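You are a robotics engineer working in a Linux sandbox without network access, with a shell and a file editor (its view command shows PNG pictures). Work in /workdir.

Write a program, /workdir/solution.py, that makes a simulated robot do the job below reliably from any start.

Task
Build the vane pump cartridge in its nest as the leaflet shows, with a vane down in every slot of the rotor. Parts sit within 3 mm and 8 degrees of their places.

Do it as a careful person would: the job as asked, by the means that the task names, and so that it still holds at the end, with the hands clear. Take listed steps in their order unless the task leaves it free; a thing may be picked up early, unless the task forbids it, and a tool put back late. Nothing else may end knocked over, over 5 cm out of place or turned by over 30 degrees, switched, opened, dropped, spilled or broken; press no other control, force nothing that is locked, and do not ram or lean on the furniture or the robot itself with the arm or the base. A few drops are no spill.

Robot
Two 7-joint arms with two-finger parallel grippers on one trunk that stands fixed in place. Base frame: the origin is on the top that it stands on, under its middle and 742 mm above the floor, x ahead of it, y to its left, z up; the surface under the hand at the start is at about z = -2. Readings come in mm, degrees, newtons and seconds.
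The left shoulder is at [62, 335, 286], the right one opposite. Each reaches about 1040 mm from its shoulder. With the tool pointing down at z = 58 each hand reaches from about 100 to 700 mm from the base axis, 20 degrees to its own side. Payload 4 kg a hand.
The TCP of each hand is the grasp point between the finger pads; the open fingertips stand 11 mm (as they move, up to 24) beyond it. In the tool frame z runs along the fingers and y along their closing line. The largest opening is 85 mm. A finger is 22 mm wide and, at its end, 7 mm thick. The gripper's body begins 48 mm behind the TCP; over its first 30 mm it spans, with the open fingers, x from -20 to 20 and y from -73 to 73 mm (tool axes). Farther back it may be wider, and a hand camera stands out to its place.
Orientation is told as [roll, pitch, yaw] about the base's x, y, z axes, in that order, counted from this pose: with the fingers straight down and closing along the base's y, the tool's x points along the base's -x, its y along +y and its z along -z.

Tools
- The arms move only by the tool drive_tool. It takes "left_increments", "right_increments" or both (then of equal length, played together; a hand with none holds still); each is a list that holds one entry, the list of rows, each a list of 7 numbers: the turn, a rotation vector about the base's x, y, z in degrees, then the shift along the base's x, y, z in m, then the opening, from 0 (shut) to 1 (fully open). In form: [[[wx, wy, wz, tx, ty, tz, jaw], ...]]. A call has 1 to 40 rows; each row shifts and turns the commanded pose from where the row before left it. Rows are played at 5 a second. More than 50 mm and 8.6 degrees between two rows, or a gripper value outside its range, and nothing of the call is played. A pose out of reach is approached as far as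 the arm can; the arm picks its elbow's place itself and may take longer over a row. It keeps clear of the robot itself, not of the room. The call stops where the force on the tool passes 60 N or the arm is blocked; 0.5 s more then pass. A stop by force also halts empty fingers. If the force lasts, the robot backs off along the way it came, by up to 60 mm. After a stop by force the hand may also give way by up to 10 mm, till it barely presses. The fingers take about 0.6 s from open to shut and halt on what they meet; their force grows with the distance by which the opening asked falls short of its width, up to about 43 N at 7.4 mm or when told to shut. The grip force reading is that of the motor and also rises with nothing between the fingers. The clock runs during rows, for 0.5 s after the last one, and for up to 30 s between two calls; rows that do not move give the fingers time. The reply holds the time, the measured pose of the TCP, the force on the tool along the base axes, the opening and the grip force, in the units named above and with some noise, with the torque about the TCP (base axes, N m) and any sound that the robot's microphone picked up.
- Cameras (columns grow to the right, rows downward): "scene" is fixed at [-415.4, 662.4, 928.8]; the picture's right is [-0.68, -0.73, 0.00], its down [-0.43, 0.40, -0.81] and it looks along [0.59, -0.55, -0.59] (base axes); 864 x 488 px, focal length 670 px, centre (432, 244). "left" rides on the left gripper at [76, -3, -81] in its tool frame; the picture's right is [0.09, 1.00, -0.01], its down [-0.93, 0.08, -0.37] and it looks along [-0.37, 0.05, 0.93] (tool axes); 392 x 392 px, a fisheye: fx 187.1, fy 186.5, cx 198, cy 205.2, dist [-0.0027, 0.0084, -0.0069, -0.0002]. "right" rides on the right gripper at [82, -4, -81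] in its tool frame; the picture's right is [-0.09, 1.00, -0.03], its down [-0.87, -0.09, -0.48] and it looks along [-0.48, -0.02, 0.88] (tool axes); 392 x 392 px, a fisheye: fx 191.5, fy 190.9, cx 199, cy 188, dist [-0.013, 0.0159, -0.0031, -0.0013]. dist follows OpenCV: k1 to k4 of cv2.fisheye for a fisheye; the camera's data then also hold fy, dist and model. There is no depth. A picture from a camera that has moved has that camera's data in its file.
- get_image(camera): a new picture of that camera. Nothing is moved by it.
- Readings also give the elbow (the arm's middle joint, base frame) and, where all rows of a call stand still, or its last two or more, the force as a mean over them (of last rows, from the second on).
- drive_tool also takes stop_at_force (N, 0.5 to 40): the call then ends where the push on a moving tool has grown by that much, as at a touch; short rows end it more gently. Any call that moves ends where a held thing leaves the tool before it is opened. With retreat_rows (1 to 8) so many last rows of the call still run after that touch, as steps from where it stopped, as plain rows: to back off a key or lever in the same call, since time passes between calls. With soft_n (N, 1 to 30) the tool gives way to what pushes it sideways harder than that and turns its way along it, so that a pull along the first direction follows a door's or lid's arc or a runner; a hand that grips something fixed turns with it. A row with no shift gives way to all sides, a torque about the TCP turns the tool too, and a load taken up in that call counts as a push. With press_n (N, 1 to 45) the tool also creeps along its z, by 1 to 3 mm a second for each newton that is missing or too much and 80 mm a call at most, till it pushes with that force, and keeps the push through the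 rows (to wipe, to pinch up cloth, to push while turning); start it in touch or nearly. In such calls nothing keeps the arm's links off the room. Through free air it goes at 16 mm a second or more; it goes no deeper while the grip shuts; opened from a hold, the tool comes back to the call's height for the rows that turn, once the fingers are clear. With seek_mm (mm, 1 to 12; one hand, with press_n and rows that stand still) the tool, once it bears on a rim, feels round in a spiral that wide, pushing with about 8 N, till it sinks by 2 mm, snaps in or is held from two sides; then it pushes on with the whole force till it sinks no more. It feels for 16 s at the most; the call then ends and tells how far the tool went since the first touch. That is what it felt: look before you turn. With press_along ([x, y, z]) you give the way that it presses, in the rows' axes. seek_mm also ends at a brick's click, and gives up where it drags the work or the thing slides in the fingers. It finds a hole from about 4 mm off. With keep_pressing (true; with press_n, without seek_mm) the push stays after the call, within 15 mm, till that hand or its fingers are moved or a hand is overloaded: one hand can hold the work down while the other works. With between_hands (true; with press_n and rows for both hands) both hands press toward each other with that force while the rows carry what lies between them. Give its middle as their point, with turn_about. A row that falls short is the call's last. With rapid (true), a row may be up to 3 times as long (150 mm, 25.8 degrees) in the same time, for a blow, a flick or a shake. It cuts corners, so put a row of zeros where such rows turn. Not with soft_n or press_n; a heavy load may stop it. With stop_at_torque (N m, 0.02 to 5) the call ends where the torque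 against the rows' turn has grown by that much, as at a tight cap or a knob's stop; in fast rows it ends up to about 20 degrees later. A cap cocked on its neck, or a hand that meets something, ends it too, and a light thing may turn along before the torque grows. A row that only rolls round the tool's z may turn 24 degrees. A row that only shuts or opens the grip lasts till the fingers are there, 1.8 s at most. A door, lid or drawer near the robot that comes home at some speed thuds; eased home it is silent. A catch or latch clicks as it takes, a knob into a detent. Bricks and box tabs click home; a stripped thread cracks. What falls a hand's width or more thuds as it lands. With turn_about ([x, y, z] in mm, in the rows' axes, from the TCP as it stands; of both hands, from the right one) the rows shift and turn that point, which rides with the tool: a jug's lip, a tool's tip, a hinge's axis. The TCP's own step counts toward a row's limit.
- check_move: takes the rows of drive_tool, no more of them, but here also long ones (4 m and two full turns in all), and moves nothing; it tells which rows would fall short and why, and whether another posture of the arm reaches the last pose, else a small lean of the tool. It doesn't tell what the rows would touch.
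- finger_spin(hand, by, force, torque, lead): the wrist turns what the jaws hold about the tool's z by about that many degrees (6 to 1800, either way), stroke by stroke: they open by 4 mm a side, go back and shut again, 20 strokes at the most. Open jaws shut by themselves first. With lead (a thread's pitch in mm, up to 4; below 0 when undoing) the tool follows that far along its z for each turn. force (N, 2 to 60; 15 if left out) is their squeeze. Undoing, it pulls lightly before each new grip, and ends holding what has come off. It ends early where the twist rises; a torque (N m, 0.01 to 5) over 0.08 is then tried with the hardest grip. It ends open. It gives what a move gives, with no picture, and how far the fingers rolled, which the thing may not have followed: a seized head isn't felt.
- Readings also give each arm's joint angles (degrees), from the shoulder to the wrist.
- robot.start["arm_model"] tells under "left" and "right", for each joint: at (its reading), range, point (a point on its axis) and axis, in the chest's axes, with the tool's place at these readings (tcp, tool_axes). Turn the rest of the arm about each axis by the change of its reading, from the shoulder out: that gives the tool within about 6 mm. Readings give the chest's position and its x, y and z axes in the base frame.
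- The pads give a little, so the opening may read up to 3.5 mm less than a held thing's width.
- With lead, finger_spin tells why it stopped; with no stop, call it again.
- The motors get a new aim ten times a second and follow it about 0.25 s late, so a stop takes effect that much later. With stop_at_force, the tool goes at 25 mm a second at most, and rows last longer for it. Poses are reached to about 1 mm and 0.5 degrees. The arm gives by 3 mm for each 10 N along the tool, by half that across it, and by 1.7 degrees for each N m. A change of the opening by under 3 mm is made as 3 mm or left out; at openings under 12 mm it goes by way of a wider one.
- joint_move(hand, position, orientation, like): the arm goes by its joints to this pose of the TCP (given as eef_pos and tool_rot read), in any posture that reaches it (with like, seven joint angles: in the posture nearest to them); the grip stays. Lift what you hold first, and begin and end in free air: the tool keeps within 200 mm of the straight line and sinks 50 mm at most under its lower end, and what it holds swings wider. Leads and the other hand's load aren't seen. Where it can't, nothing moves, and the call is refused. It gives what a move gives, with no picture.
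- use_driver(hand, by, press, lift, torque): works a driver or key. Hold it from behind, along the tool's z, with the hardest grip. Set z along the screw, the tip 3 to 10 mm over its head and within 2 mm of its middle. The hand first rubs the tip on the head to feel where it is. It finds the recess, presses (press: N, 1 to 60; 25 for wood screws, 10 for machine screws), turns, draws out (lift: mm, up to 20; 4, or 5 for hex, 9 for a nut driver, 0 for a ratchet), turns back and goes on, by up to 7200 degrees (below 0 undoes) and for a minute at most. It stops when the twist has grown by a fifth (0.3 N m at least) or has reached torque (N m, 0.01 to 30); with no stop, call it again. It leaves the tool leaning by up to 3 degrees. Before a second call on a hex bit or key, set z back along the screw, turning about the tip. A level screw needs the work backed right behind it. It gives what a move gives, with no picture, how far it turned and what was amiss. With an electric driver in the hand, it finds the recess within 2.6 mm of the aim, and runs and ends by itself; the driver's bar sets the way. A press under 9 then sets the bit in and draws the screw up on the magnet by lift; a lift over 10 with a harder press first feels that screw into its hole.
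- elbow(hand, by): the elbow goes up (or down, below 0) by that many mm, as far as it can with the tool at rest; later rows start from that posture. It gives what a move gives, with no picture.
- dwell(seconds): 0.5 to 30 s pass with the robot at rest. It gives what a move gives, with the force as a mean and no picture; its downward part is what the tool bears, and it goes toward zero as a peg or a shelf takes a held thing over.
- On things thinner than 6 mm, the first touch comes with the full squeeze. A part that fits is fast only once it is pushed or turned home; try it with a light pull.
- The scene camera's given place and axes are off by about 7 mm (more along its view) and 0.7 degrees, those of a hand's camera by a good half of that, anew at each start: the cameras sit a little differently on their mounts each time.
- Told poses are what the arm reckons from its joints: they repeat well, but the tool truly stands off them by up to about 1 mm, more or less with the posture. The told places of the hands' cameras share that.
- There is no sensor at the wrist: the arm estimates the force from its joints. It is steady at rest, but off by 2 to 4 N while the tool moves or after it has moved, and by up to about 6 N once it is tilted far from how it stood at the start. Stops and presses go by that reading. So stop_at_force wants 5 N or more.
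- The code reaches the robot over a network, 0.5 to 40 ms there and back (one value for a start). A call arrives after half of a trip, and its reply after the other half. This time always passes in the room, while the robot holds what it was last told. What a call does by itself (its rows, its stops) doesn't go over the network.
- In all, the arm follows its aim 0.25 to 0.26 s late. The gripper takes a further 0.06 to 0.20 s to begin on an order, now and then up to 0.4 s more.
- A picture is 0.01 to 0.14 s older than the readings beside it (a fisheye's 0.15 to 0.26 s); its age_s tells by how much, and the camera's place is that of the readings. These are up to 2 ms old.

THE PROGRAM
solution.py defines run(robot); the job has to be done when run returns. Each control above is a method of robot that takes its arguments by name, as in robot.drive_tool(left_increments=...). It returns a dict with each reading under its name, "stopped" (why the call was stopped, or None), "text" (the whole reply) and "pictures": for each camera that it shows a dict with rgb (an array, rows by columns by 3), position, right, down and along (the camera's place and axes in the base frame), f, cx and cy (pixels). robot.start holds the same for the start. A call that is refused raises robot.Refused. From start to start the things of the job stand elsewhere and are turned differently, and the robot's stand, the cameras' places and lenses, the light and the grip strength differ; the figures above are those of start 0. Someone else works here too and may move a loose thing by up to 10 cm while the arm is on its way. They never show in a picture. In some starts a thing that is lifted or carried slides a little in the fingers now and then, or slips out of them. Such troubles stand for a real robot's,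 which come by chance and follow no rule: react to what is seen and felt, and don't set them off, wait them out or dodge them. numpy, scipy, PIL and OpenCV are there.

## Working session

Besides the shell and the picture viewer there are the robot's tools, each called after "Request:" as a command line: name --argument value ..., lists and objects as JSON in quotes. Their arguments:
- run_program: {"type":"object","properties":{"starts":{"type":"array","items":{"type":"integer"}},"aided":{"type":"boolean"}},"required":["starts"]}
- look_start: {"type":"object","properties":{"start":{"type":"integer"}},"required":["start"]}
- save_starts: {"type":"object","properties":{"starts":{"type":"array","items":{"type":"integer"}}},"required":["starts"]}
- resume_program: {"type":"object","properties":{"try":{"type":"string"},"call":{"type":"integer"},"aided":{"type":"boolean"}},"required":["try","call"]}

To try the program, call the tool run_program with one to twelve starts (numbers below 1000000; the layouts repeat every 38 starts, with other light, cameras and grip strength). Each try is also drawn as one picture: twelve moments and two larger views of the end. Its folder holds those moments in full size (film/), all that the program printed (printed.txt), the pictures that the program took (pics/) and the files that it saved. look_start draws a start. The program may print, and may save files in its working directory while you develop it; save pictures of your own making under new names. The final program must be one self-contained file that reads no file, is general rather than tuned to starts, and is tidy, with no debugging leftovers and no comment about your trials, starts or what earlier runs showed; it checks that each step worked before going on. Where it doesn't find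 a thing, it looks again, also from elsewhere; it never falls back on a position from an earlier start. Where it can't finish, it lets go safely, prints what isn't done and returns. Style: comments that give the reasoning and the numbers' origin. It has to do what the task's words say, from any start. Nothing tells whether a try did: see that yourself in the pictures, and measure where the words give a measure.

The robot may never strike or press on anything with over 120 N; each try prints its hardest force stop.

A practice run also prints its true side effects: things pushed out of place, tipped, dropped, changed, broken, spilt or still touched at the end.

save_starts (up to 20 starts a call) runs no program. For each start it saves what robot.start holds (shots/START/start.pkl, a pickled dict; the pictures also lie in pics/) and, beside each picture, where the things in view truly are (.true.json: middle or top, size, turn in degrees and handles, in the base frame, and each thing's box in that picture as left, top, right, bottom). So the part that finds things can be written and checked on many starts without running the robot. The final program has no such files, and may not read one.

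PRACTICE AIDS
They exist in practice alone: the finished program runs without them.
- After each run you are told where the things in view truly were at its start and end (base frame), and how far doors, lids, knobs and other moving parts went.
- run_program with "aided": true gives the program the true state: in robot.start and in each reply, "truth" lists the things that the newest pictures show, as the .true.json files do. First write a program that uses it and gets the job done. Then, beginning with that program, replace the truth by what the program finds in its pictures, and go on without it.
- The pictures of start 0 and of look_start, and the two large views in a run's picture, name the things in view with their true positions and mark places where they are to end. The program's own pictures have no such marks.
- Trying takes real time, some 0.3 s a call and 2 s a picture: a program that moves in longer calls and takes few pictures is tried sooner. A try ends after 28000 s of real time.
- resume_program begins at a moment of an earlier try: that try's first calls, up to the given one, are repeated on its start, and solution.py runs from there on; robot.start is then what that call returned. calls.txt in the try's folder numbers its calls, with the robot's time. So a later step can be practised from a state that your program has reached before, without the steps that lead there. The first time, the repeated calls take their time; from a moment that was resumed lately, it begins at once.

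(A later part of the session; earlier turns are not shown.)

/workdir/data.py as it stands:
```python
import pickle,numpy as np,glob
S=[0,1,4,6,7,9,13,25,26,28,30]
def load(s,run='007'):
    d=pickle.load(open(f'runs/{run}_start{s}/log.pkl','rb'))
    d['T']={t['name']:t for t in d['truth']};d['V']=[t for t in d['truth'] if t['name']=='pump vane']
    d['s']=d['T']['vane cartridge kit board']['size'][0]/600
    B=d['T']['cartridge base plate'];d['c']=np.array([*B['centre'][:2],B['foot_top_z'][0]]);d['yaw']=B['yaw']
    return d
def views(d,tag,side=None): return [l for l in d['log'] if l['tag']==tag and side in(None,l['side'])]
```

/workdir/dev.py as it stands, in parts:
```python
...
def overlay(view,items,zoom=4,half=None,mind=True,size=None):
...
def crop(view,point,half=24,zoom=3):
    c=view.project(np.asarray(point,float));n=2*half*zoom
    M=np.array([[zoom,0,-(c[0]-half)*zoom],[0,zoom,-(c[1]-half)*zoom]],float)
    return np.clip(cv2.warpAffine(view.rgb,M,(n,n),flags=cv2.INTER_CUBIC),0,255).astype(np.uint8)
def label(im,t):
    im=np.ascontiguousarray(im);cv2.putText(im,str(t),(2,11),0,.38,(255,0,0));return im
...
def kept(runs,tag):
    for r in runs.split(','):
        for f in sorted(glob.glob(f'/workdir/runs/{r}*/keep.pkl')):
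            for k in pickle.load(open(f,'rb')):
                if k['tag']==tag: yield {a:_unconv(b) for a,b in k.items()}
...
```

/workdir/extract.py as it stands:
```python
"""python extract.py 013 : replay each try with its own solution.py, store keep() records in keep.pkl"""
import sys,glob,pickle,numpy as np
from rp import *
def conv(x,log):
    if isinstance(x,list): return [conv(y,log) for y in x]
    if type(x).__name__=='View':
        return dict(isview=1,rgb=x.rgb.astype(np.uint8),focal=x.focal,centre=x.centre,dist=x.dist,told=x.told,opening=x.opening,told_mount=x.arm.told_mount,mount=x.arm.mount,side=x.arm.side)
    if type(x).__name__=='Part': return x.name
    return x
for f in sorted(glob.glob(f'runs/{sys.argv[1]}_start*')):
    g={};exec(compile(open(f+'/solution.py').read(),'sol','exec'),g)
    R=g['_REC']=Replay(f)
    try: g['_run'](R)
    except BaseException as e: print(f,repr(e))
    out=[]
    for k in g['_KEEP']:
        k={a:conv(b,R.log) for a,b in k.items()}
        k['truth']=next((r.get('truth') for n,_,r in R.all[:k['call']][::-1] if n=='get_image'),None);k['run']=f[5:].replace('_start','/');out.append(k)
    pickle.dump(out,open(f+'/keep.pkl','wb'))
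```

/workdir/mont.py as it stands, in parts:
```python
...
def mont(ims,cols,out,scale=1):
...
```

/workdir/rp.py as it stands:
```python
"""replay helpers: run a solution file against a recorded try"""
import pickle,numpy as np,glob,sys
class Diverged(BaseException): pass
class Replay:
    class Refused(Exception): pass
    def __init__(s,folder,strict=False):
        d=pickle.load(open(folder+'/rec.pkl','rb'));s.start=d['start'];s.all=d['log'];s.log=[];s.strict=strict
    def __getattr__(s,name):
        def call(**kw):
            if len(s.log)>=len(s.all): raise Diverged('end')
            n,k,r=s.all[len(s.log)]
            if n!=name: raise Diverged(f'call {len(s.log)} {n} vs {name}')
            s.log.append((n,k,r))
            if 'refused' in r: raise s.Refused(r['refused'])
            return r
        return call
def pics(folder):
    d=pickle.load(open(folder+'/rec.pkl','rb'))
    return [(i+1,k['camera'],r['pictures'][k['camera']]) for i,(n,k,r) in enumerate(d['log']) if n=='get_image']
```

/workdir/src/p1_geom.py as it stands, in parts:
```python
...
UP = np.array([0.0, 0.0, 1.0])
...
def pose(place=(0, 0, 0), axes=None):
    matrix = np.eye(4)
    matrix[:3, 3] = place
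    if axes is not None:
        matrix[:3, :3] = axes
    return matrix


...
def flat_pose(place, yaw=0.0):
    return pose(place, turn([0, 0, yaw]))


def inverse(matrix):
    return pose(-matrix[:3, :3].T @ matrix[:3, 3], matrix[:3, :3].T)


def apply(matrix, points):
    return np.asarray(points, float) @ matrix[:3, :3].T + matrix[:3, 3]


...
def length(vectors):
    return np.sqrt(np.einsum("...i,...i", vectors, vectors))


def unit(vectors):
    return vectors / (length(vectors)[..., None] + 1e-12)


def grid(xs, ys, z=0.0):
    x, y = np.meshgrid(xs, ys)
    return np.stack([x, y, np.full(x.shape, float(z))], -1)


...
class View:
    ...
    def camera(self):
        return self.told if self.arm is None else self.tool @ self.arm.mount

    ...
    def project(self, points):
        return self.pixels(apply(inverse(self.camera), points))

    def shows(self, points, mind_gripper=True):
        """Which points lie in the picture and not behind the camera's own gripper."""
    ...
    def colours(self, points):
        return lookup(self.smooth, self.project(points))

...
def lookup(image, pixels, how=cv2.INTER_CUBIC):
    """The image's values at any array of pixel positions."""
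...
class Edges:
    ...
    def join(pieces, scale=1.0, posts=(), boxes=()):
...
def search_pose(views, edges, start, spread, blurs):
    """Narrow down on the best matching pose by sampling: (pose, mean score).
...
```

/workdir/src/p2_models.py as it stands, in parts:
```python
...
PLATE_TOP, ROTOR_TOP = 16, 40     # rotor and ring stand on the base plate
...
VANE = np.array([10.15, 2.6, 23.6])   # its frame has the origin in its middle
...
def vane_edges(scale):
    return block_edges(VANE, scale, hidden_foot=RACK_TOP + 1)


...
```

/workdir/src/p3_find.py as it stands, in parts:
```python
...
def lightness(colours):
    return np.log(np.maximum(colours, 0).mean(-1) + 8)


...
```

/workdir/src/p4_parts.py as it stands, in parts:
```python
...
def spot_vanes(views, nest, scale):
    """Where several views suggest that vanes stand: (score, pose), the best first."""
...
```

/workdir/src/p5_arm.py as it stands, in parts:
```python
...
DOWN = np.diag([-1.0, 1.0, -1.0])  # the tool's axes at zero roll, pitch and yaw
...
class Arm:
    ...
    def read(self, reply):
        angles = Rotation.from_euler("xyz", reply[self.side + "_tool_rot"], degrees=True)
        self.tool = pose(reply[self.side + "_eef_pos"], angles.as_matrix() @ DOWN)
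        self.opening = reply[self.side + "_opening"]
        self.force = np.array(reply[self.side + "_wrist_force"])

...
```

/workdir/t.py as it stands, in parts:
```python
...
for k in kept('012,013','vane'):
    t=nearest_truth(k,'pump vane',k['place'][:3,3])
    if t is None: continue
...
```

```bash
cd /workdir && cat > t_v7.py <<'E'
from dev import *
K=list(kept('012,013',"vane"))
R=pickle.load(open('t5.pkl','rb'))
T=[r for r in R if r['d']<2.2 and r['dy']<12];F=[r for r in R if r['d']>5]
def so(views,place,scale):
    out=[]
    for view in views:
        eye=unit(apply(inverse(place),view.camera[:3,3]))
        pts=apply(place,grid([-7,-3.2,-1.1,1.1,3.2,7],np.arange(-1,10.1,1.5),np.sign(eye[1])*VANE[1]/2)[...,[0,2,1]]*scale)
        if abs(eye[1])>0.2 and view.shows(pts).all():
            c=np.log(np.maximum(view.colours(pts),0)+8)
            d=length(c-np.median(c[:,1:-1],axis=(0,1)))
            out.append((min(np.median(d[:,0]),np.median(d[:,-1])),np.percentile(d[:,1:-1],80)))
    return np.array(out) if out else np.array([[0,1.]])
for r in T+F: r['so']=so(K[r['i']]['views'],r['place'],K[r['i']]['scale'])
S=dict(a=lambda r:(r['so'][:,0]-r['so'][:,1]).mean(),b=lambda r:(r['so'][:,0]/(r['so'][:,1]+.05)).mean(),c=lambda r:(r['so'][:,0]/(r['so'][:,1]+.05)).min(),d=lambda r:np.log(r['so'][:,0]/(r['so'][:,1]+.05)+.05).mean())
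for n,f in S.items():
    a=np.sort([max(f(r) for r in T if r['i']==i) for i in {r['i'] for r in T}]);b=-np.sort([-f(r) for r in F])
    print(n,a[:8],np.median(a).round(2),b[:8])
f=S['b'];ims=[]
for r in sorted(T,key=f)[:6]+sorted(F,key=f)[-3:]:
    k=K[r['i']];print(r['i'],r['so'].ravel(),r['sc'])
    for v in k['views']: ims.append(label(overlay(v,[(vane_edges(k['scale']),r['place'])],half=35,size=210),r['i']))
mont(ims,9,'v/a.png')
E
python t_v7.py
```

```text
a [0.   0.06 0.07 0.09 0.11 0.12 0.13 0.13] 0.4 [0.57 0.57 0.56 0.55 0.51 0.51 0.51 0.51]
b [0.93 1.04 1.06 1.29 1.35 1.37 1.39 1.46] 2.61 [9.62 7.5  6.95 6.15 5.41 5.38 5.34 5.17]
c [0.48 0.67 0.68 0.72 0.79 0.92 1.01 1.05] 1.91 [9.33 7.5  6.15 4.44 4.39 3.82 3.31 2.85]
d [-0.14  0.05  0.1   0.17  0.33  0.33  0.34  0.37] 0.9 [2.27 2.02 1.82 1.63 1.61 1.5  1.49 1.37]
55 [0.34 0.19 0.17 0.31] 0.36216910426766447
35 [0.1  0.08 0.19 0.09] 0.5363033145088817
63 [0.3  0.24 0.29 0.23] 0.4382161889466268
56 [0.46 0.19 0.19 0.23] 0.29430149310261666
30 [0.14 0.05 0.17 0.08] 0.5286382686418586
46 [0.36 0.18 0.25 0.17] 0.3144422440680182
47 [0.17 0.03 1.   0.04] 0.2591720624022093
15 [0.53 0.02] 0.2850887436806749
57 [0.57 0.01 0.58 0.01] 0.32385333417253703
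```

View /workdir/v/a.png

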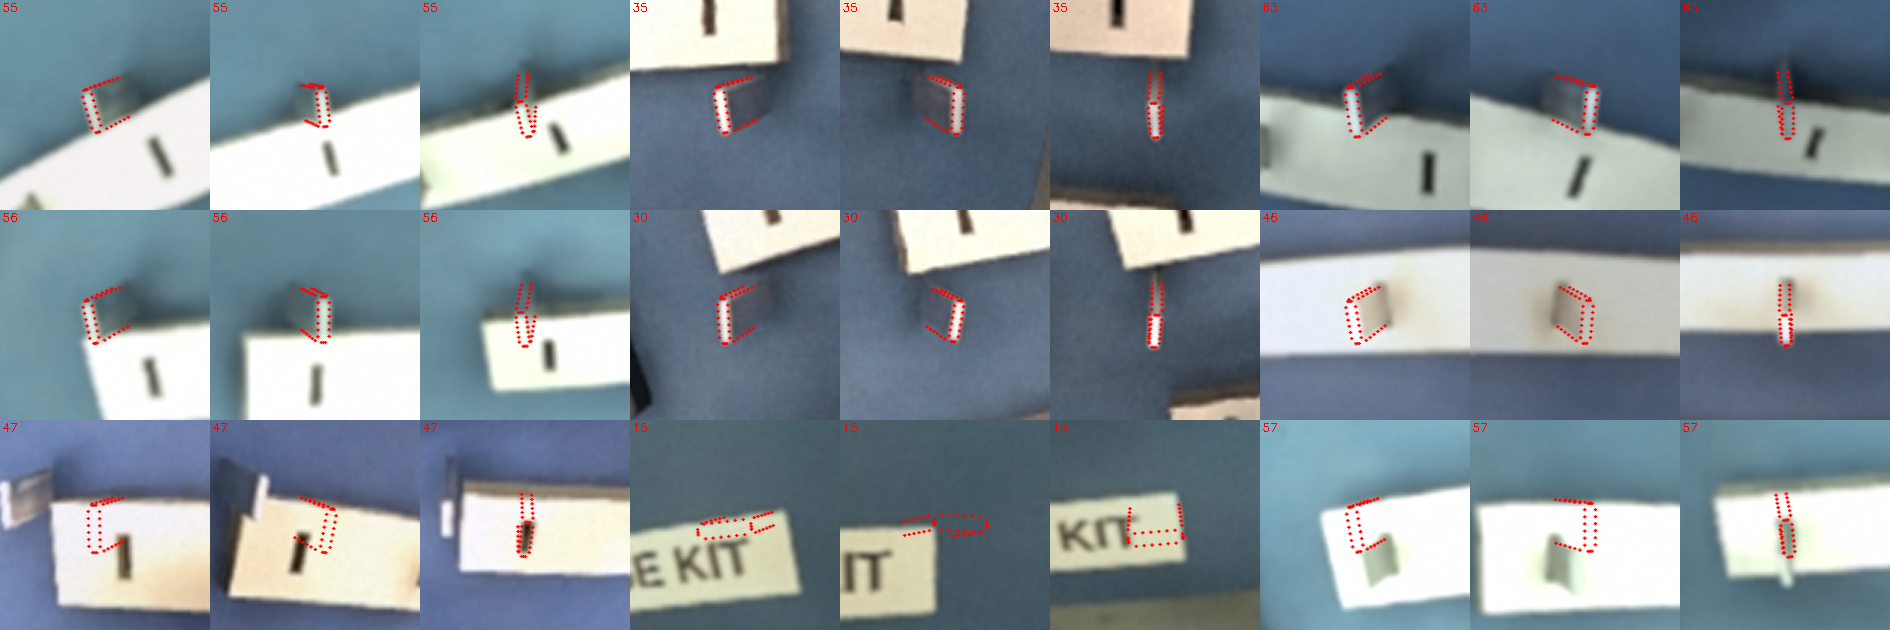

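```bash
cd /workdir && cat > t_v8.py <<'E'
from dev import *
K=list(kept('012,013',"vane"))
R=pickle.load(open('t5.pkl','rb'))
T=[r for r in R if r['d']<2.2 and r['dy']<12];F=[r for r in R if r['d']>5]
def so(views,place,scale):
    out=[]
    top=np.linspace((-3.5,0,VANE[2]/2),(3.5,0,VANE[2]/2),7)
    for view in views:
        eye=unit(apply(inverse(place),view.camera[:3,3]))
        if abs(eye[1])>0.2:
            a,b=(lightness(view.colours(apply(place,(top+off)*scale))) for off in (0,(0,np.sign(eye[1])*VANE[1]/2,-4)))
            out.append(np.percentile(a-b,30))
    return np.array(out) if out else np.array([0.])
for r in T+F: r['so']=so(K[r['i']]['views'],r['place'],K[r['i']]['scale'])
S=dict(a=lambda r:r['so'].mean(),b=lambda r:r['so'].min(),c=lambda r:min(r['so'].min(),.15)+r['th'])
for n,f in S.items():
    a=np.sort([max(f(r) for r in T if r['i']==i) for i in {r['i'] for r in T}]);b=-np.sort([-f(r) for r in F])
    print(n,a[:8],np.median(a).round(2),b[:14])
f=S['b'];ims=[]
for r in sorted(T,key=f)[:3]+sorted(F,key=f)[-6:]:
    k=K[r['i']];print(r['i'],r['so'].ravel(),r['sc'],r['th'],r['rank'])
E
python t_v8.py
```

```text
a [0.13 0.15 0.16 0.17 0.18 0.19 0.19 0.2 ] 0.3 [0.18 0.16 0.14 0.13 0.09 0.08 0.08 0.07 0.07 0.06 0.06 0.06 0.06 0.06]
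b [-0.13 -0.04  0.04  0.05  0.06  0.07  0.08  0.09] 0.2 [0.16 0.09 0.08 0.06 0.06 0.06 0.05 0.05 0.04 0.04 0.04 0.04 0.04 0.04]
c [0.01 0.11 0.2  0.23 0.25 0.26 0.26 0.26] 0.34 [0.23 0.16 0.15 0.15 0.15 0.14 0.14 0.13 0.13 0.13 0.13 0.12 0.12 0.12]
66 [ 0.43 -0.13] 0.2775492653044806 0.1391224591061473 0
16 [ 0.29 -0.04] 0.32610491625602783 0.15074714690092064 0
78 [0.49 0.04] 0.3642024838348157 0.21108135776150797 0
55 [0.06] 0.23007547824306743 0.09971861816233112 1
3 [0.06] 0.2043427201293586 0.09030426541964215 1
26 [0.06] 0.24300196624034978 0.03483099268660659 1
4 [0.08] 0.19345108747206996 0.07256396572726469 1
28 [0.09] 0.2773885479871793 0.041780105348499054 1
15 [0.16] 0.3121074114732309 0.07956924950260492 1
```

```bash
cd /workdir && python - <<'E'
s=open('extract.py').read()
s=s.replace("    R=g['_REC']=Replay(f)\n","""    R=g['_REC']=Replay(f)
    def hook(views,nest,scale,*a,_f=g['spot_vanes'],g=g,**k):
        if len(views)>4: g['keep']('survey',views=views,nest=nest,scale=scale,alltruth=[t for n,_,r in g['_REC'].log[-2*len(views)-4:] if n=='get_image' for t in r.get('truth',[])])
        return _f(views,nest,scale,*a,**k)
    if sys.argv[1]<'014': g['spot_vanes']=hook
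""")
open('extract.py','w').write(s)
E
(python extract.py 012 & python extract.py 013; wait); cat > t_v9.py <<'E'
from dev import *
def glint(views,place,scale):
    out=[]
    top=np.linspace((-3.5,0,VANE[2]/2),(3.5,0,VANE[2]/2),7)
    for view in views:
        eye=unit(apply(inverse(place),view.camera[:3,3]))
        if abs(eye[1])>0.25 and eye[2]>0.6 and view.shows(apply(place,top*scale)).all():
            a,b=(lightness(view.colours(apply(place,(top+off)*scale))) for off in (0,(0,np.sign(eye[1])*VANE[1]/2,-4)))
            out.append(np.percentile(a-b,30))
    return np.mean(out) if out else 0,len(out)
for k in kept('012,013','survey'):
    V_=np.array(list({tuple(t['centre']) for t in k['alltruth'] if t['name']=='pump vane'}))
    o=[]
    for sc,p in spot_vanes(k['views'],k['nest'],k['scale'])[:16]:
        near=[v for v in k['views'] if unit(v.camera[:3,3]-p[:3,3])[2]>0.65 and v.shows(p[None,:3,3])[0]]
        q=search_pose(near,vane_edges(k['scale']),p,[1,1,.6,7,1,8],(1,.7,.5,.5))[0] if near else p
        d=length(V_-p[:3,3]).min();g,n=glint(k['views'],q,k['scale'])
        o.append('%s%.2f/%.2f(%d)'%('*' if d<5 else '',sc,g,n))
    print(k['run'],' '.join(o).replace('0.','.'))
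E
python t_v9.py
```

```text
runs/013_start39 RuntimeError('vane not in')
runs/013_start44 RuntimeError('gave up')
runs/013_start51 RuntimeError('gave up')
012/0 *.39/.23(4) *.28/.12(2) *.25/.26(3) *.25/.29(3) *.23/.25(4) *.22/.09(2) *.21/.33(4) *.19/.27(4) .13/-.08(2) .13/-.01(4) .12/-.06(5) .11/.00(4) .11/-.38(3) .09/-.17(2) .09/-.01(1) .09/-.04(3)
013/39 *.27/.25(3) *.27/1.07(2) *.24/.11(2) *.24/.29(5) *.23/.11(2) .18/.00(0) *.17/.18(5) *.15/.25(3) .13/-.23(1) .12/.07(2) .12/-.05(2) .10/.01(4) .09/-.16(2) .08/.02(1) .08/-.81(2) .07/-.09(3)
013/44 *.30/.23(2) *.28/.19(1) *.25/.41(3) *.25/.46(3) *.25/.31(4) *.25/.83(4) *.24/.26(5) *.23/.39(4) .12/-.01(3) .11/-.02(3) .11/-.08(5) .11/-.03(5) .10/-.03(2) .10/-.16(2) .10/-.53(2) .09/.00(0)
013/45 *.29/.83(3) *.29/.67(4) *.28/.61(4) *.28/.75(5) *.27/.11(3) *.25/.68(2) *.21/.35(2) *.20/.20(4) .20/1.25(2) .13/.06(2) .12/.04(1) .12/-.00(4) .12/-.05(1) .12/.00(0) .11/.00(0) .10/.00(0)
013/47 *.22/.12(3) *.17/.09(4) *.16/.07(3) *.16/.21(6) .16/.00(0) *.15/.01(4) .15/-.08(2) *.14/.11(6) *.14/.11(3) .12/-.48(1) *.11/.12(4) .11/.00(0) .11/-.07(3) .09/.00(0) .09/-.22(1) .09/.00(0)
013/51 *.35/.43(3) *.26/.19(6) *.24/.21(2) *.23/.01(3) *.20/.08(5) *.19/.24(2) *.19/.22(4) *.18/.14(4) .12/-.02(1) .11/-.39(6) .09/-.09(3) .09/.00(0) .08/-.33(2) .08/.02(4) .08/.01(3) .07/.11(1)
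013/63 *.27/.59(5) *.25/.49(4) *.24/.22(6) *.24/.67(2) *.24/.33(4) *.23/.56(4) *.23/.85(1) *.20/.77(3) .10/.01(3) .09/-.38(3) .08/-.19(3) .08/-.10(1) .08/.04(2) .08/-.62(2) .08/.02(1) .07/.21(3)
013/64 *.30/.77(4) *.29/.18(2) *.28/.01(3) *.26/.27(7) *.23/.31(5) *.21/.08(3) *.20/.25(4) *.20/-.05(2) .12/-.00(3) .11/.00(2) .11/-.04(3) .09/-.03(3) .09/-.55(3) .08/-.01(3) .08/-.01(2) .07/.00(0)
013/66 *.28/-.06(2) *.27/.19(3) *.26/.10(5) *.24/.44(3) *.24/.37(3) *.23/.15(5) *.23/.25(6) *.23/.33(5) .16/.18(2) .10/-.04(4) .10/-.57(2) .10/.28(1) .09/-.01(1) .08/-.29(1) .07/-.05(1) .07/.00(0)
```

```bash
cd /workdir && cat > t_r1.py <<'E'
from dev import *
import json
def things(s):
    T={}
    for c in ('scene','left','right'):
        for t in json.load(open(f'shots/{s}/pics/000_{c}.true.json'))['things']: T[t['name']]=t
    return T
for s in range(38):
    T=things(s)
    if s in S: T.update(load(s)['T'])
    B=T.get('cartridge base plate');L=T['vane cartridge leaflet']
    if not B: print(s,'?');continue
    N=inverse(flat_pose([*B['centre'][:2],0],B['yaw']))
    F=flat_pose([*L['centre'][:2],0],L['yaw']);w,dp,h=L['size']
    sh=apply(N,[(62,335,0),(62,-335,0)])[:,:2]
    print(s,'sh',sh.astype(int).tolist(),length(sh).astype(int),'leaf',apply(N@F,[(-w/2,-dp/2,h),(w/2,-dp/2,h)]).astype(int).tolist(),[apply(N,T[n]['centre'])[:2].astype(int).tolist() for n in('slotted rotor','cam ring','top port plate') if n in T],[ (n[-9:],apply(N,t['centre']).astype(int).tolist()) for n,t in T.items() if not any(x in n for x in('rotor','ring','plate','vane'))])
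E
python t_r1.py
```

```text
0 sh [[-331, -260], [338, -249]] [421 420] leaf [[-334, 134, 264], [85, 148, 264]] [[-217, -83], [-36, 74], [-101, -36]] [('s t-shirt', [225, 372, 35]), ('left side', [-361, -4, -240])]
1 sh [[-355, -287], [310, -357]] [457 473] leaf [[-371, 215, 265], [47, 185, 265]] [[-65, -112], [-135, -19], [-131, 85]] [('s t-shirt', [223, 370, 32])]
2 sh [[-318, -252], [349, -194]] [406 399] leaf [[-315, 153, 264], [104, 145, 264]] [[-52, -85], [-58, 71], [-205, 56]] [('s t-shirt', [226, 375, 36])]
3 sh [[-331, -334], [333, -253]] [471 418] leaf [[-350, 187, 264], [64, 253, 264]] [[-272, -35], [-87, 67], [-179, 1]] [('s t-shirt', [220, 376, 36])]
4 sh [[-351, -247], [318, -259]] [430 410] leaf [[-351, 175, 264], [68, 175, 264]] [[-235, 51], [-69, 92], [-149, 97]] [('s t-shirt', [226, 373, 35]), ('grey tray', [-597, 289, 177])]
5 sh [[-319, -293], [347, -223]] [433 413] leaf [[-351, 193, 264], [66, 230, 264]] [[-248, 14], [-82, -64], [-196, -38]] [('s t-shirt', [222, 375, 38])]
6 sh [[332, 877], [-180, 446]] [938 481] leaf [[-355, 167, 264], [63, 197, 264]] [[-273, -22], [-147, 63], [-32, 82]] [('s t-shirt', [222, 372, 33]), ('grey tray', [-600, 283, 177])]
7 sh [[-359, -263], [310, -275]] [446 414] leaf [[-343, 179, 264], [76, 172, 264]] [[-262, -74], [-98, 4], [53, 78]] [('s t-shirt', [224, 375, 35])]
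8 sh [[-316, -326], [348, -244]] [454 425] leaf [[-353, 163, 264], [66, 178, 264]] [[-195, -97], [-98, 69], [-205, 28]] [('s t-shirt', [223, 373, 34])]
9 sh [[-343, -238], [321, -320]] [418 453] leaf [[-371, 201, 265], [46, 164, 265]] [[-144, -47], [-63, 111], [71, 99]] [('s t-shirt', [224, 376, 30])]
10 sh [[-328, -228], [336, -310]] [400 457] leaf [[-333, 128, 265], [82, 186, 265]] [[-173, -77], [-196, 43], [157, 59]] [('s t-shirt', [225, 377, 38])]
11 sh [[-328, -231], [338, -302]] [401 453] leaf [[-374, 202, 265], [45, 217, 265]] [[-125, -73], [-145, 10], [19, 123]] [('s t-shirt', [223, 376, 32])]
12 sh [[-320, -316], [345, -246]] [450 424] leaf [[-344, 189, 265], [71, 247, 265]] [[-69, -76], [-99, 115], [-222, -21]] [('s t-shirt', [225, 373, 37])]
13 sh [[349, 567], [-317, 637]] [666 712] leaf [[-365, 190, 264], [54, 198, 264]] [[-229, -59], [-24, 99], [-135, -62]] [('s t-shirt', [226, 374, 32]), ('grey tray', [-597, 290, 177])]
14 sh [[339, 607], [-330, 618]] [695 701] leaf [[-380, 213, 264], [38, 191, 264]] [[-268, -4], [-158, 79], [207, 75]] [('s t-shirt', [223, 377, 31])]
15 sh [[-330, -329], [338, -306]] [466 456] leaf [[-377, 234, 265], [36, 168, 265]] [[-94, -78], [-205, 54], [-124, 68]] [('s t-shirt', [221, 378, 36])]
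16 sh [[-357, -177], [308, -247]] [399 395] leaf [[-378, 220, 265], [41, 220, 265]] [[-242, -88], [-225, 10], [76, 125]] [('s t-shirt', [223, 377, 30])]
17 sh [[347, 600], [-320, 646]] [693 722] leaf [[-346, 171, 264], [67, 244, 264]] [[-270, -31], [-198, 44], [-121, 80]] [('s t-shirt', [220, 380, 39])]
18 sh [[-348, -260], [322, -260]] [434 413] leaf [[-310, 146, 265], [109, 132, 265]] [[-118, -72], [-198, -30], [-185, 45]] [('s t-shirt', [226, 373, 39])]
19 sh [[-313, -259], [356, -282]] [406 454] leaf [[-353, 150, 265], [62, 209, 265]] [[-91, -107], [24, 77], [-126, 61]] [('s t-shirt', [223, 373, 37])]
20 sh [[-353, -242], [315, -277]] [428 420] leaf [[-360, 214, 265], [59, 192, 265]] [[-287, -60], [-227, -33], [-147, 107]] [('s t-shirt', [222, 376, 38])]
21 sh [[-338, -260], [331, -271]] [426 428] leaf [[-354, 141, 264], [62, 192, 264]] [[-113, -63], [178, 84], [-185, 58]] [('s t-shirt', [221, 379, 34])]
22 sh [[-338, -256], [329, -303]] [425 448] leaf [[-330, 158, 265], [89, 143, 265]] [[-262, -14], [-145, 46], [-205, -50]] [('s t-shirt', [225, 377, 31])]
23 sh [[-346, -247], [322, -270]] [425 421] leaf [[-358, 178, 265], [61, 185, 265]] [[-231, 61], [-230, -38], [6, 121]] [('s t-shirt', [225, 374, 37])]
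24 sh [[-355, -301], [314, -289]] [466 427] leaf [[-349, 212, 264], [70, 234, 264]] [[-56, -87], [-53, 78], [-123, 71]] [('s t-shirt', [225, 372, 36])]
25 sh [[-330, -296], [338, -273]] [444 435] leaf [[-360, 172, 265], [57, 208, 265]] [[-282, -34], [-175, 85], [-61, 89]] [('s t-shirt', [226, 375, 30])]
26 sh [[-349, -291], [319, -256]] [455 410] leaf [[-373, 206, 264], [46, 184, 264]] [[-124, -73], [-7, 90], [-177, -1]] [('s t-shirt', [220, 373, 37])]
27 sh [[-334, -263], [334, -298]] [425 448] leaf [[-331, 147, 265], [88, 154, 265]] [[-259, -94], [-162, -71], [215, 86]] [('s t-shirt', [222, 375, 32])]
28 sh [[-342, -277], [326, -300]] [440 443] leaf [[-370, 212, 264], [47, 176, 264]] [[-216, 60], [-152, 24], [-122, 77]] [('s t-shirt', [220, 377, 36]), ('grey tray', [-602, 281, 179])]
29 sh [[-320, -249], [344, -331]] [406 477] leaf [[-375, 178, 265], [44, 178, 265]] [[-79, -62], [-83, 87], [-208, 35]] [('s t-shirt', [225, 373, 37])]
30 sh [[-355, -293], [311, -223]] [460 383] leaf [[-381, 182, 265], [36, 145, 265]] [[-30, -74], [-54, 77], [-202, 98]] [('s t-shirt', [223, 378, 31]), ('grey tray', [-568, 349, 174])]
31 sh [[-350, -303], [316, -245]] [464 400] leaf [[-365, 196, 264], [54, 211, 264]] [[-247, -98], [-44, 76], [-103, -25]] [('s t-shirt', [222, 374, 32])]
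32 sh [[-354, -261], [316, -261]] [439 409] leaf [[-360, 186, 265], [58, 208, 265]] [[-107, -67], [-191, -20], [4, 109]] [('s t-shirt', [221, 380, 37])]
33 sh [[-356, -281], [310, -340]] [454 460] leaf [[-370, 201, 265], [49, 187, 265]] [[-118, -75], [-4, 88], [-130, 76]] [('s t-shirt', [222, 378, 39])]
34 sh [[-348, -304], [321, -280]] [462 426] leaf [[-355, 183, 264], [62, 146, 264]] [[-74, -77], [-147, 6], [-28, 78]] [('s t-shirt', [225, 375, 29])]
35 sh [[-342, -268], [326, -221]] [434 394] leaf [[-375, 212, 264], [37, 139, 264]] [[-123, -66], [-201, 28], [-76, 36]] [('s t-shirt', [220, 379, 36])]
36 sh [[-336, -307], [329, -237]] [456 406] leaf [[-363, 153, 265], [56, 138, 265]] [[-199, -74], [106, 64], [-214, -6]] [('s t-shirt', [221, 379, 36])]
37 sh [[-347, -228], [318, -298]] [416 436] leaf [[-346, 216, 265], [72, 246, 265]] [[-193, -80], [-137, 51], [69, 79]] [('s t-shirt', [223, 376, 37])]
```

```bash
cd /workdir && cat > t_r2.py <<'E'
from dev import *
for f in sorted(glob.glob(f'runs/{sys.argv[1]}_start*')):
    d=pickle.load(open(f+'/rec.pkl','rb'));o=[]
    for i,(n,k,r) in enumerate(d['log']):
        if n!='drive_tool' or 'refused' in r: continue
        side='left' if 'left_increments' in k else 'right';sh=np.array([62,335 if side=='left' else -335,286.])
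        T=pose(r[side+'_eef_pos'],Rotation.from_euler('xyz',r[side+'_tool_rot'],degrees=True).as_matrix()@DOWN)
        w=apply(T,(0,0,-310))-sh;e=np.array(r[side+'_elbow'])-sh;u=unit(w);off=e-u*(e@u);up=unit(UP-u*u[2])
        o.append((i,length(w),e[2]+286,np.degrees(np.arccos(unit(off)@up)),*r[side+'_joint angles']))
    o=np.array(o);print(f,'stretch',o[:,1].min().round(),o[:,1].max().round(),'elbow',np.percentile(o[:,2],[0,5,50]).round(),'swivel',np.percentile(o[:,3],[50,95,100]).round(),'J',o[:,4:].min(0).round(),o[:,4:].max(0).round())
print([j['range'] for j in d['start']['arm_model']['left']['joints']] if 'joints' in d['start']['arm_model']['left'] else d['start']['arm_model']['left'])
E
python t_r2.py 013
```

```text
runs/013_start39 stretch 254.0 595.0 elbow [532. 583. 620.] swivel [13. 25. 45.] J [-31. -30. -38.  72.   0.  14. -72.] [120.  55.  73. 144.  45.  92. 139.]
runs/013_start44 stretch 363.0 734.0 elbow [340. 427. 545.] swivel [28. 55. 59.] J [ -44.   11.   -6.    2.  -65.   26. -147.] [ 44.  82.  75. 122.   5. 105. 132.]
runs/013_start45 stretch 259.0 692.0 elbow [456. 518. 609.] swivel [16. 31. 54.] J [ -43.  -20.  -92.   42.  -14.   16. -102.] [ 90.  66.  84. 143.  50.  98. 137.]
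runs/013_start47 stretch 254.0 665.0 elbow [377. 492. 587.] swivel [25. 42. 70.] J [-132.  -15.  -95.   51.  -15.   20. -105.] [ 62.  78.   0. 142.  56.  92. 145.]
runs/013_start51 stretch 493.0 726.0 elbow [400. 405. 477.] swivel [14. 30. 37.] J [ -39.    3.  -63.   19.   -3.   19. -102.] [ 50.  74.  12.  98.  36.  89. 157.]
runs/013_start63 stretch 254.0 674.0 elbow [463. 502. 602.] swivel [27. 46. 51.] J [ -80.    3.  -80.   49.  -10.   13. -109.] [ 62.  66.   7. 144.  57.  93. 145.]
runs/013_start64 stretch 255.0 738.0 elbow [348. 452. 617.] swivel [19. 51. 65.] J [ -59.  -31.  -96.    5.  -16.   16. -103.] [ 96.  82.  75. 144.  56. 104. 145.]
runs/013_start66 stretch 255.0 679.0 elbow [456. 492. 588.] swivel [26. 47. 48.] J [-134.  -13. -100.   46.  -13.   20. -104.] [ 63.  67.  -3. 142.  55.  94. 142.]
{'at': [1.54, 21.81, -37.56, 86.85, 13.51, 75.92, 139.62], 'range': [[-175.0, 175.0], [-126.0, 126.0], [-175.0, 175.0], [2.0, 145.0], [-175.0, 175.0], [-117.0, 117.0], [-175.0, 175.0]], 'point': [[60.0, 330.0, -128.3], [60.1, 335.4, 0.0], [138.5, 339.7, 195.4], [212.9, 332.6, 392.1], [363.1, 196.6, 342.9], [441.2, 129.9, 317.1], [441.1, 129.8, 149.7]], 'axis': [[0.0, 0.0, -1.0], [0.0268, 0.9996, 0.0], [0.3714, -0.01, 0.9284], [0.5869, 0.7773, -0.2265], [0.7387, -0.6286, -0.2431], [0.6481, 0.7616, 0.0], [0.0001, -0.0001, -1.0]], 'slides': [False, False, False, False, False, False, False], 'tcp': [441.2, 129.7, 7.6], 'tool_axes': [[-1.0, 0.0003, -0.0001], [0.0003, 1.0, -0.0001], [0.0001, -0.0001, -1.0]]}
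```

```bash
cd /workdir && cat > t_s1.py <<'E'
from dev import *
ims=[]
for tag in ('rotor','after'):
  for k in kept('012,013',tag):
    if k['slot']==5:
        sp=np.arange(-32,32,.3)
        P=apply(k['nest'],grid(sp,-sp,ROTOR_TOP)*k['scale'])
        ims.append(label(np.clip(lookup(k['view'].rgb,k['view'].project(P)),0,255).astype(np.uint8),k['run']))
mont(ims,9,'v/a.png')
E
python t_s1.py
```

```text
(no output)
```

View /workdir/v/a.png

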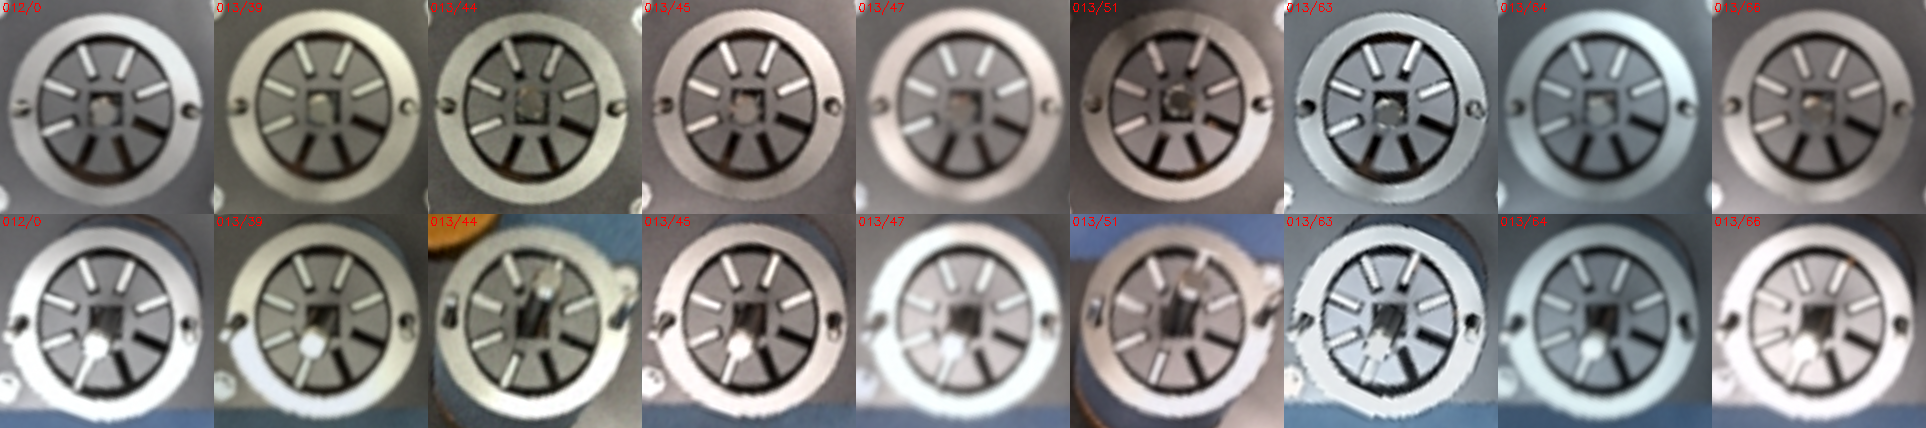

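```bash
cd /workdir && cat > t_s2.py <<'E'
from dev import *
ims=[]
for k in kept('012,013','after'):
    P=[(apply(inverse(k['nest']),t['centre'])/k['scale'],t) for t in k['truth'] if t['name']=='pump vane']
    bad=[(p.round(1),t['tilt']) for p,t in P if length(p[:2])<40 and p[2]>29.5]
    if bad:
        print(k['run'],k['slot'],bad)
        ims.append(label(crop(k['view'],apply(k['nest'],(0,0,40*k['scale'])),60,3),k['run']+' %d'%k['slot']))
mont(ims[:10],5,'v/a.png')
E
python t_s2.py; grep -n -A14 "vane 1" runs/013_start51/notes.txt
```

```text
71:[159] vane 1 [-0.51  0.78  0.34  3.7   4.9  -3.04] 0.33
72-[164] picked 2.4 2.55 [-0.11 -0.44  0.29] [1.1 1.1 1.4]
73-[168] rotor [0.13 0.1  0.   0.   0.   0.47] 0.89 2.4
74-[171]   h 25.52 [-0.24  0.3  -0.02] [ 2.6 -0.9  0.3]
75-[172]   h 23.52 [-0.4   0.45  0.08] [ 3.6  0.3 -0.7]
76-[173]   h 21.52 [-0.31  0.43  0.18] [ 2.  -0.7  1.1]
77-[174]   h 19.52 [0.01 0.44 0.68] [ 1.5 -1.2  1.9]
78-[178] grip left room 6.0 open 18 [ 3.5   0.   28.68  0.    0.    0.  ]
79-[184] vane 2 [ 0.05  0.1   0.35  1.8  -2.08 -1.28] 0.36
80-[189] picked 2.4 2.55 [-0.18 -0.59  0.21] [ 2.  -0.8  0.2]
81-[193] rotor [-0.17  0.21  0.    0.    0.    0.02] 0.89 2.4
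82-[196]   h 25.52 [0.28 0.1  0.75] [1.5 1.2 0.7]
83-[197]   h 23.52 [ 0.19  0.05 -0.25] [ 0.4 -0.8  1.5]
84-[198]   h 21.52 [ 0.06 -0.13  0.25] [1.4 0.7 0.9]
85-[199]   h 19.52 [-0.12 -0.22 -0.05] [2.3 0.2 1.7]Traceback (most recent call last):
  File "/workdir/t_s2.py", line 9, in <module>
    mont(ims[:10],5,'v/a.png')
    ~~~~^^^^^^^^^^^^^^^^^^^^^^
  File "/workdir/mont.py", line 4, in mont
    h=max(i.shape[0] for i in ims);w=max(i.shape[1] for i in ims)
ValueError: max() iterable argument is empty
```

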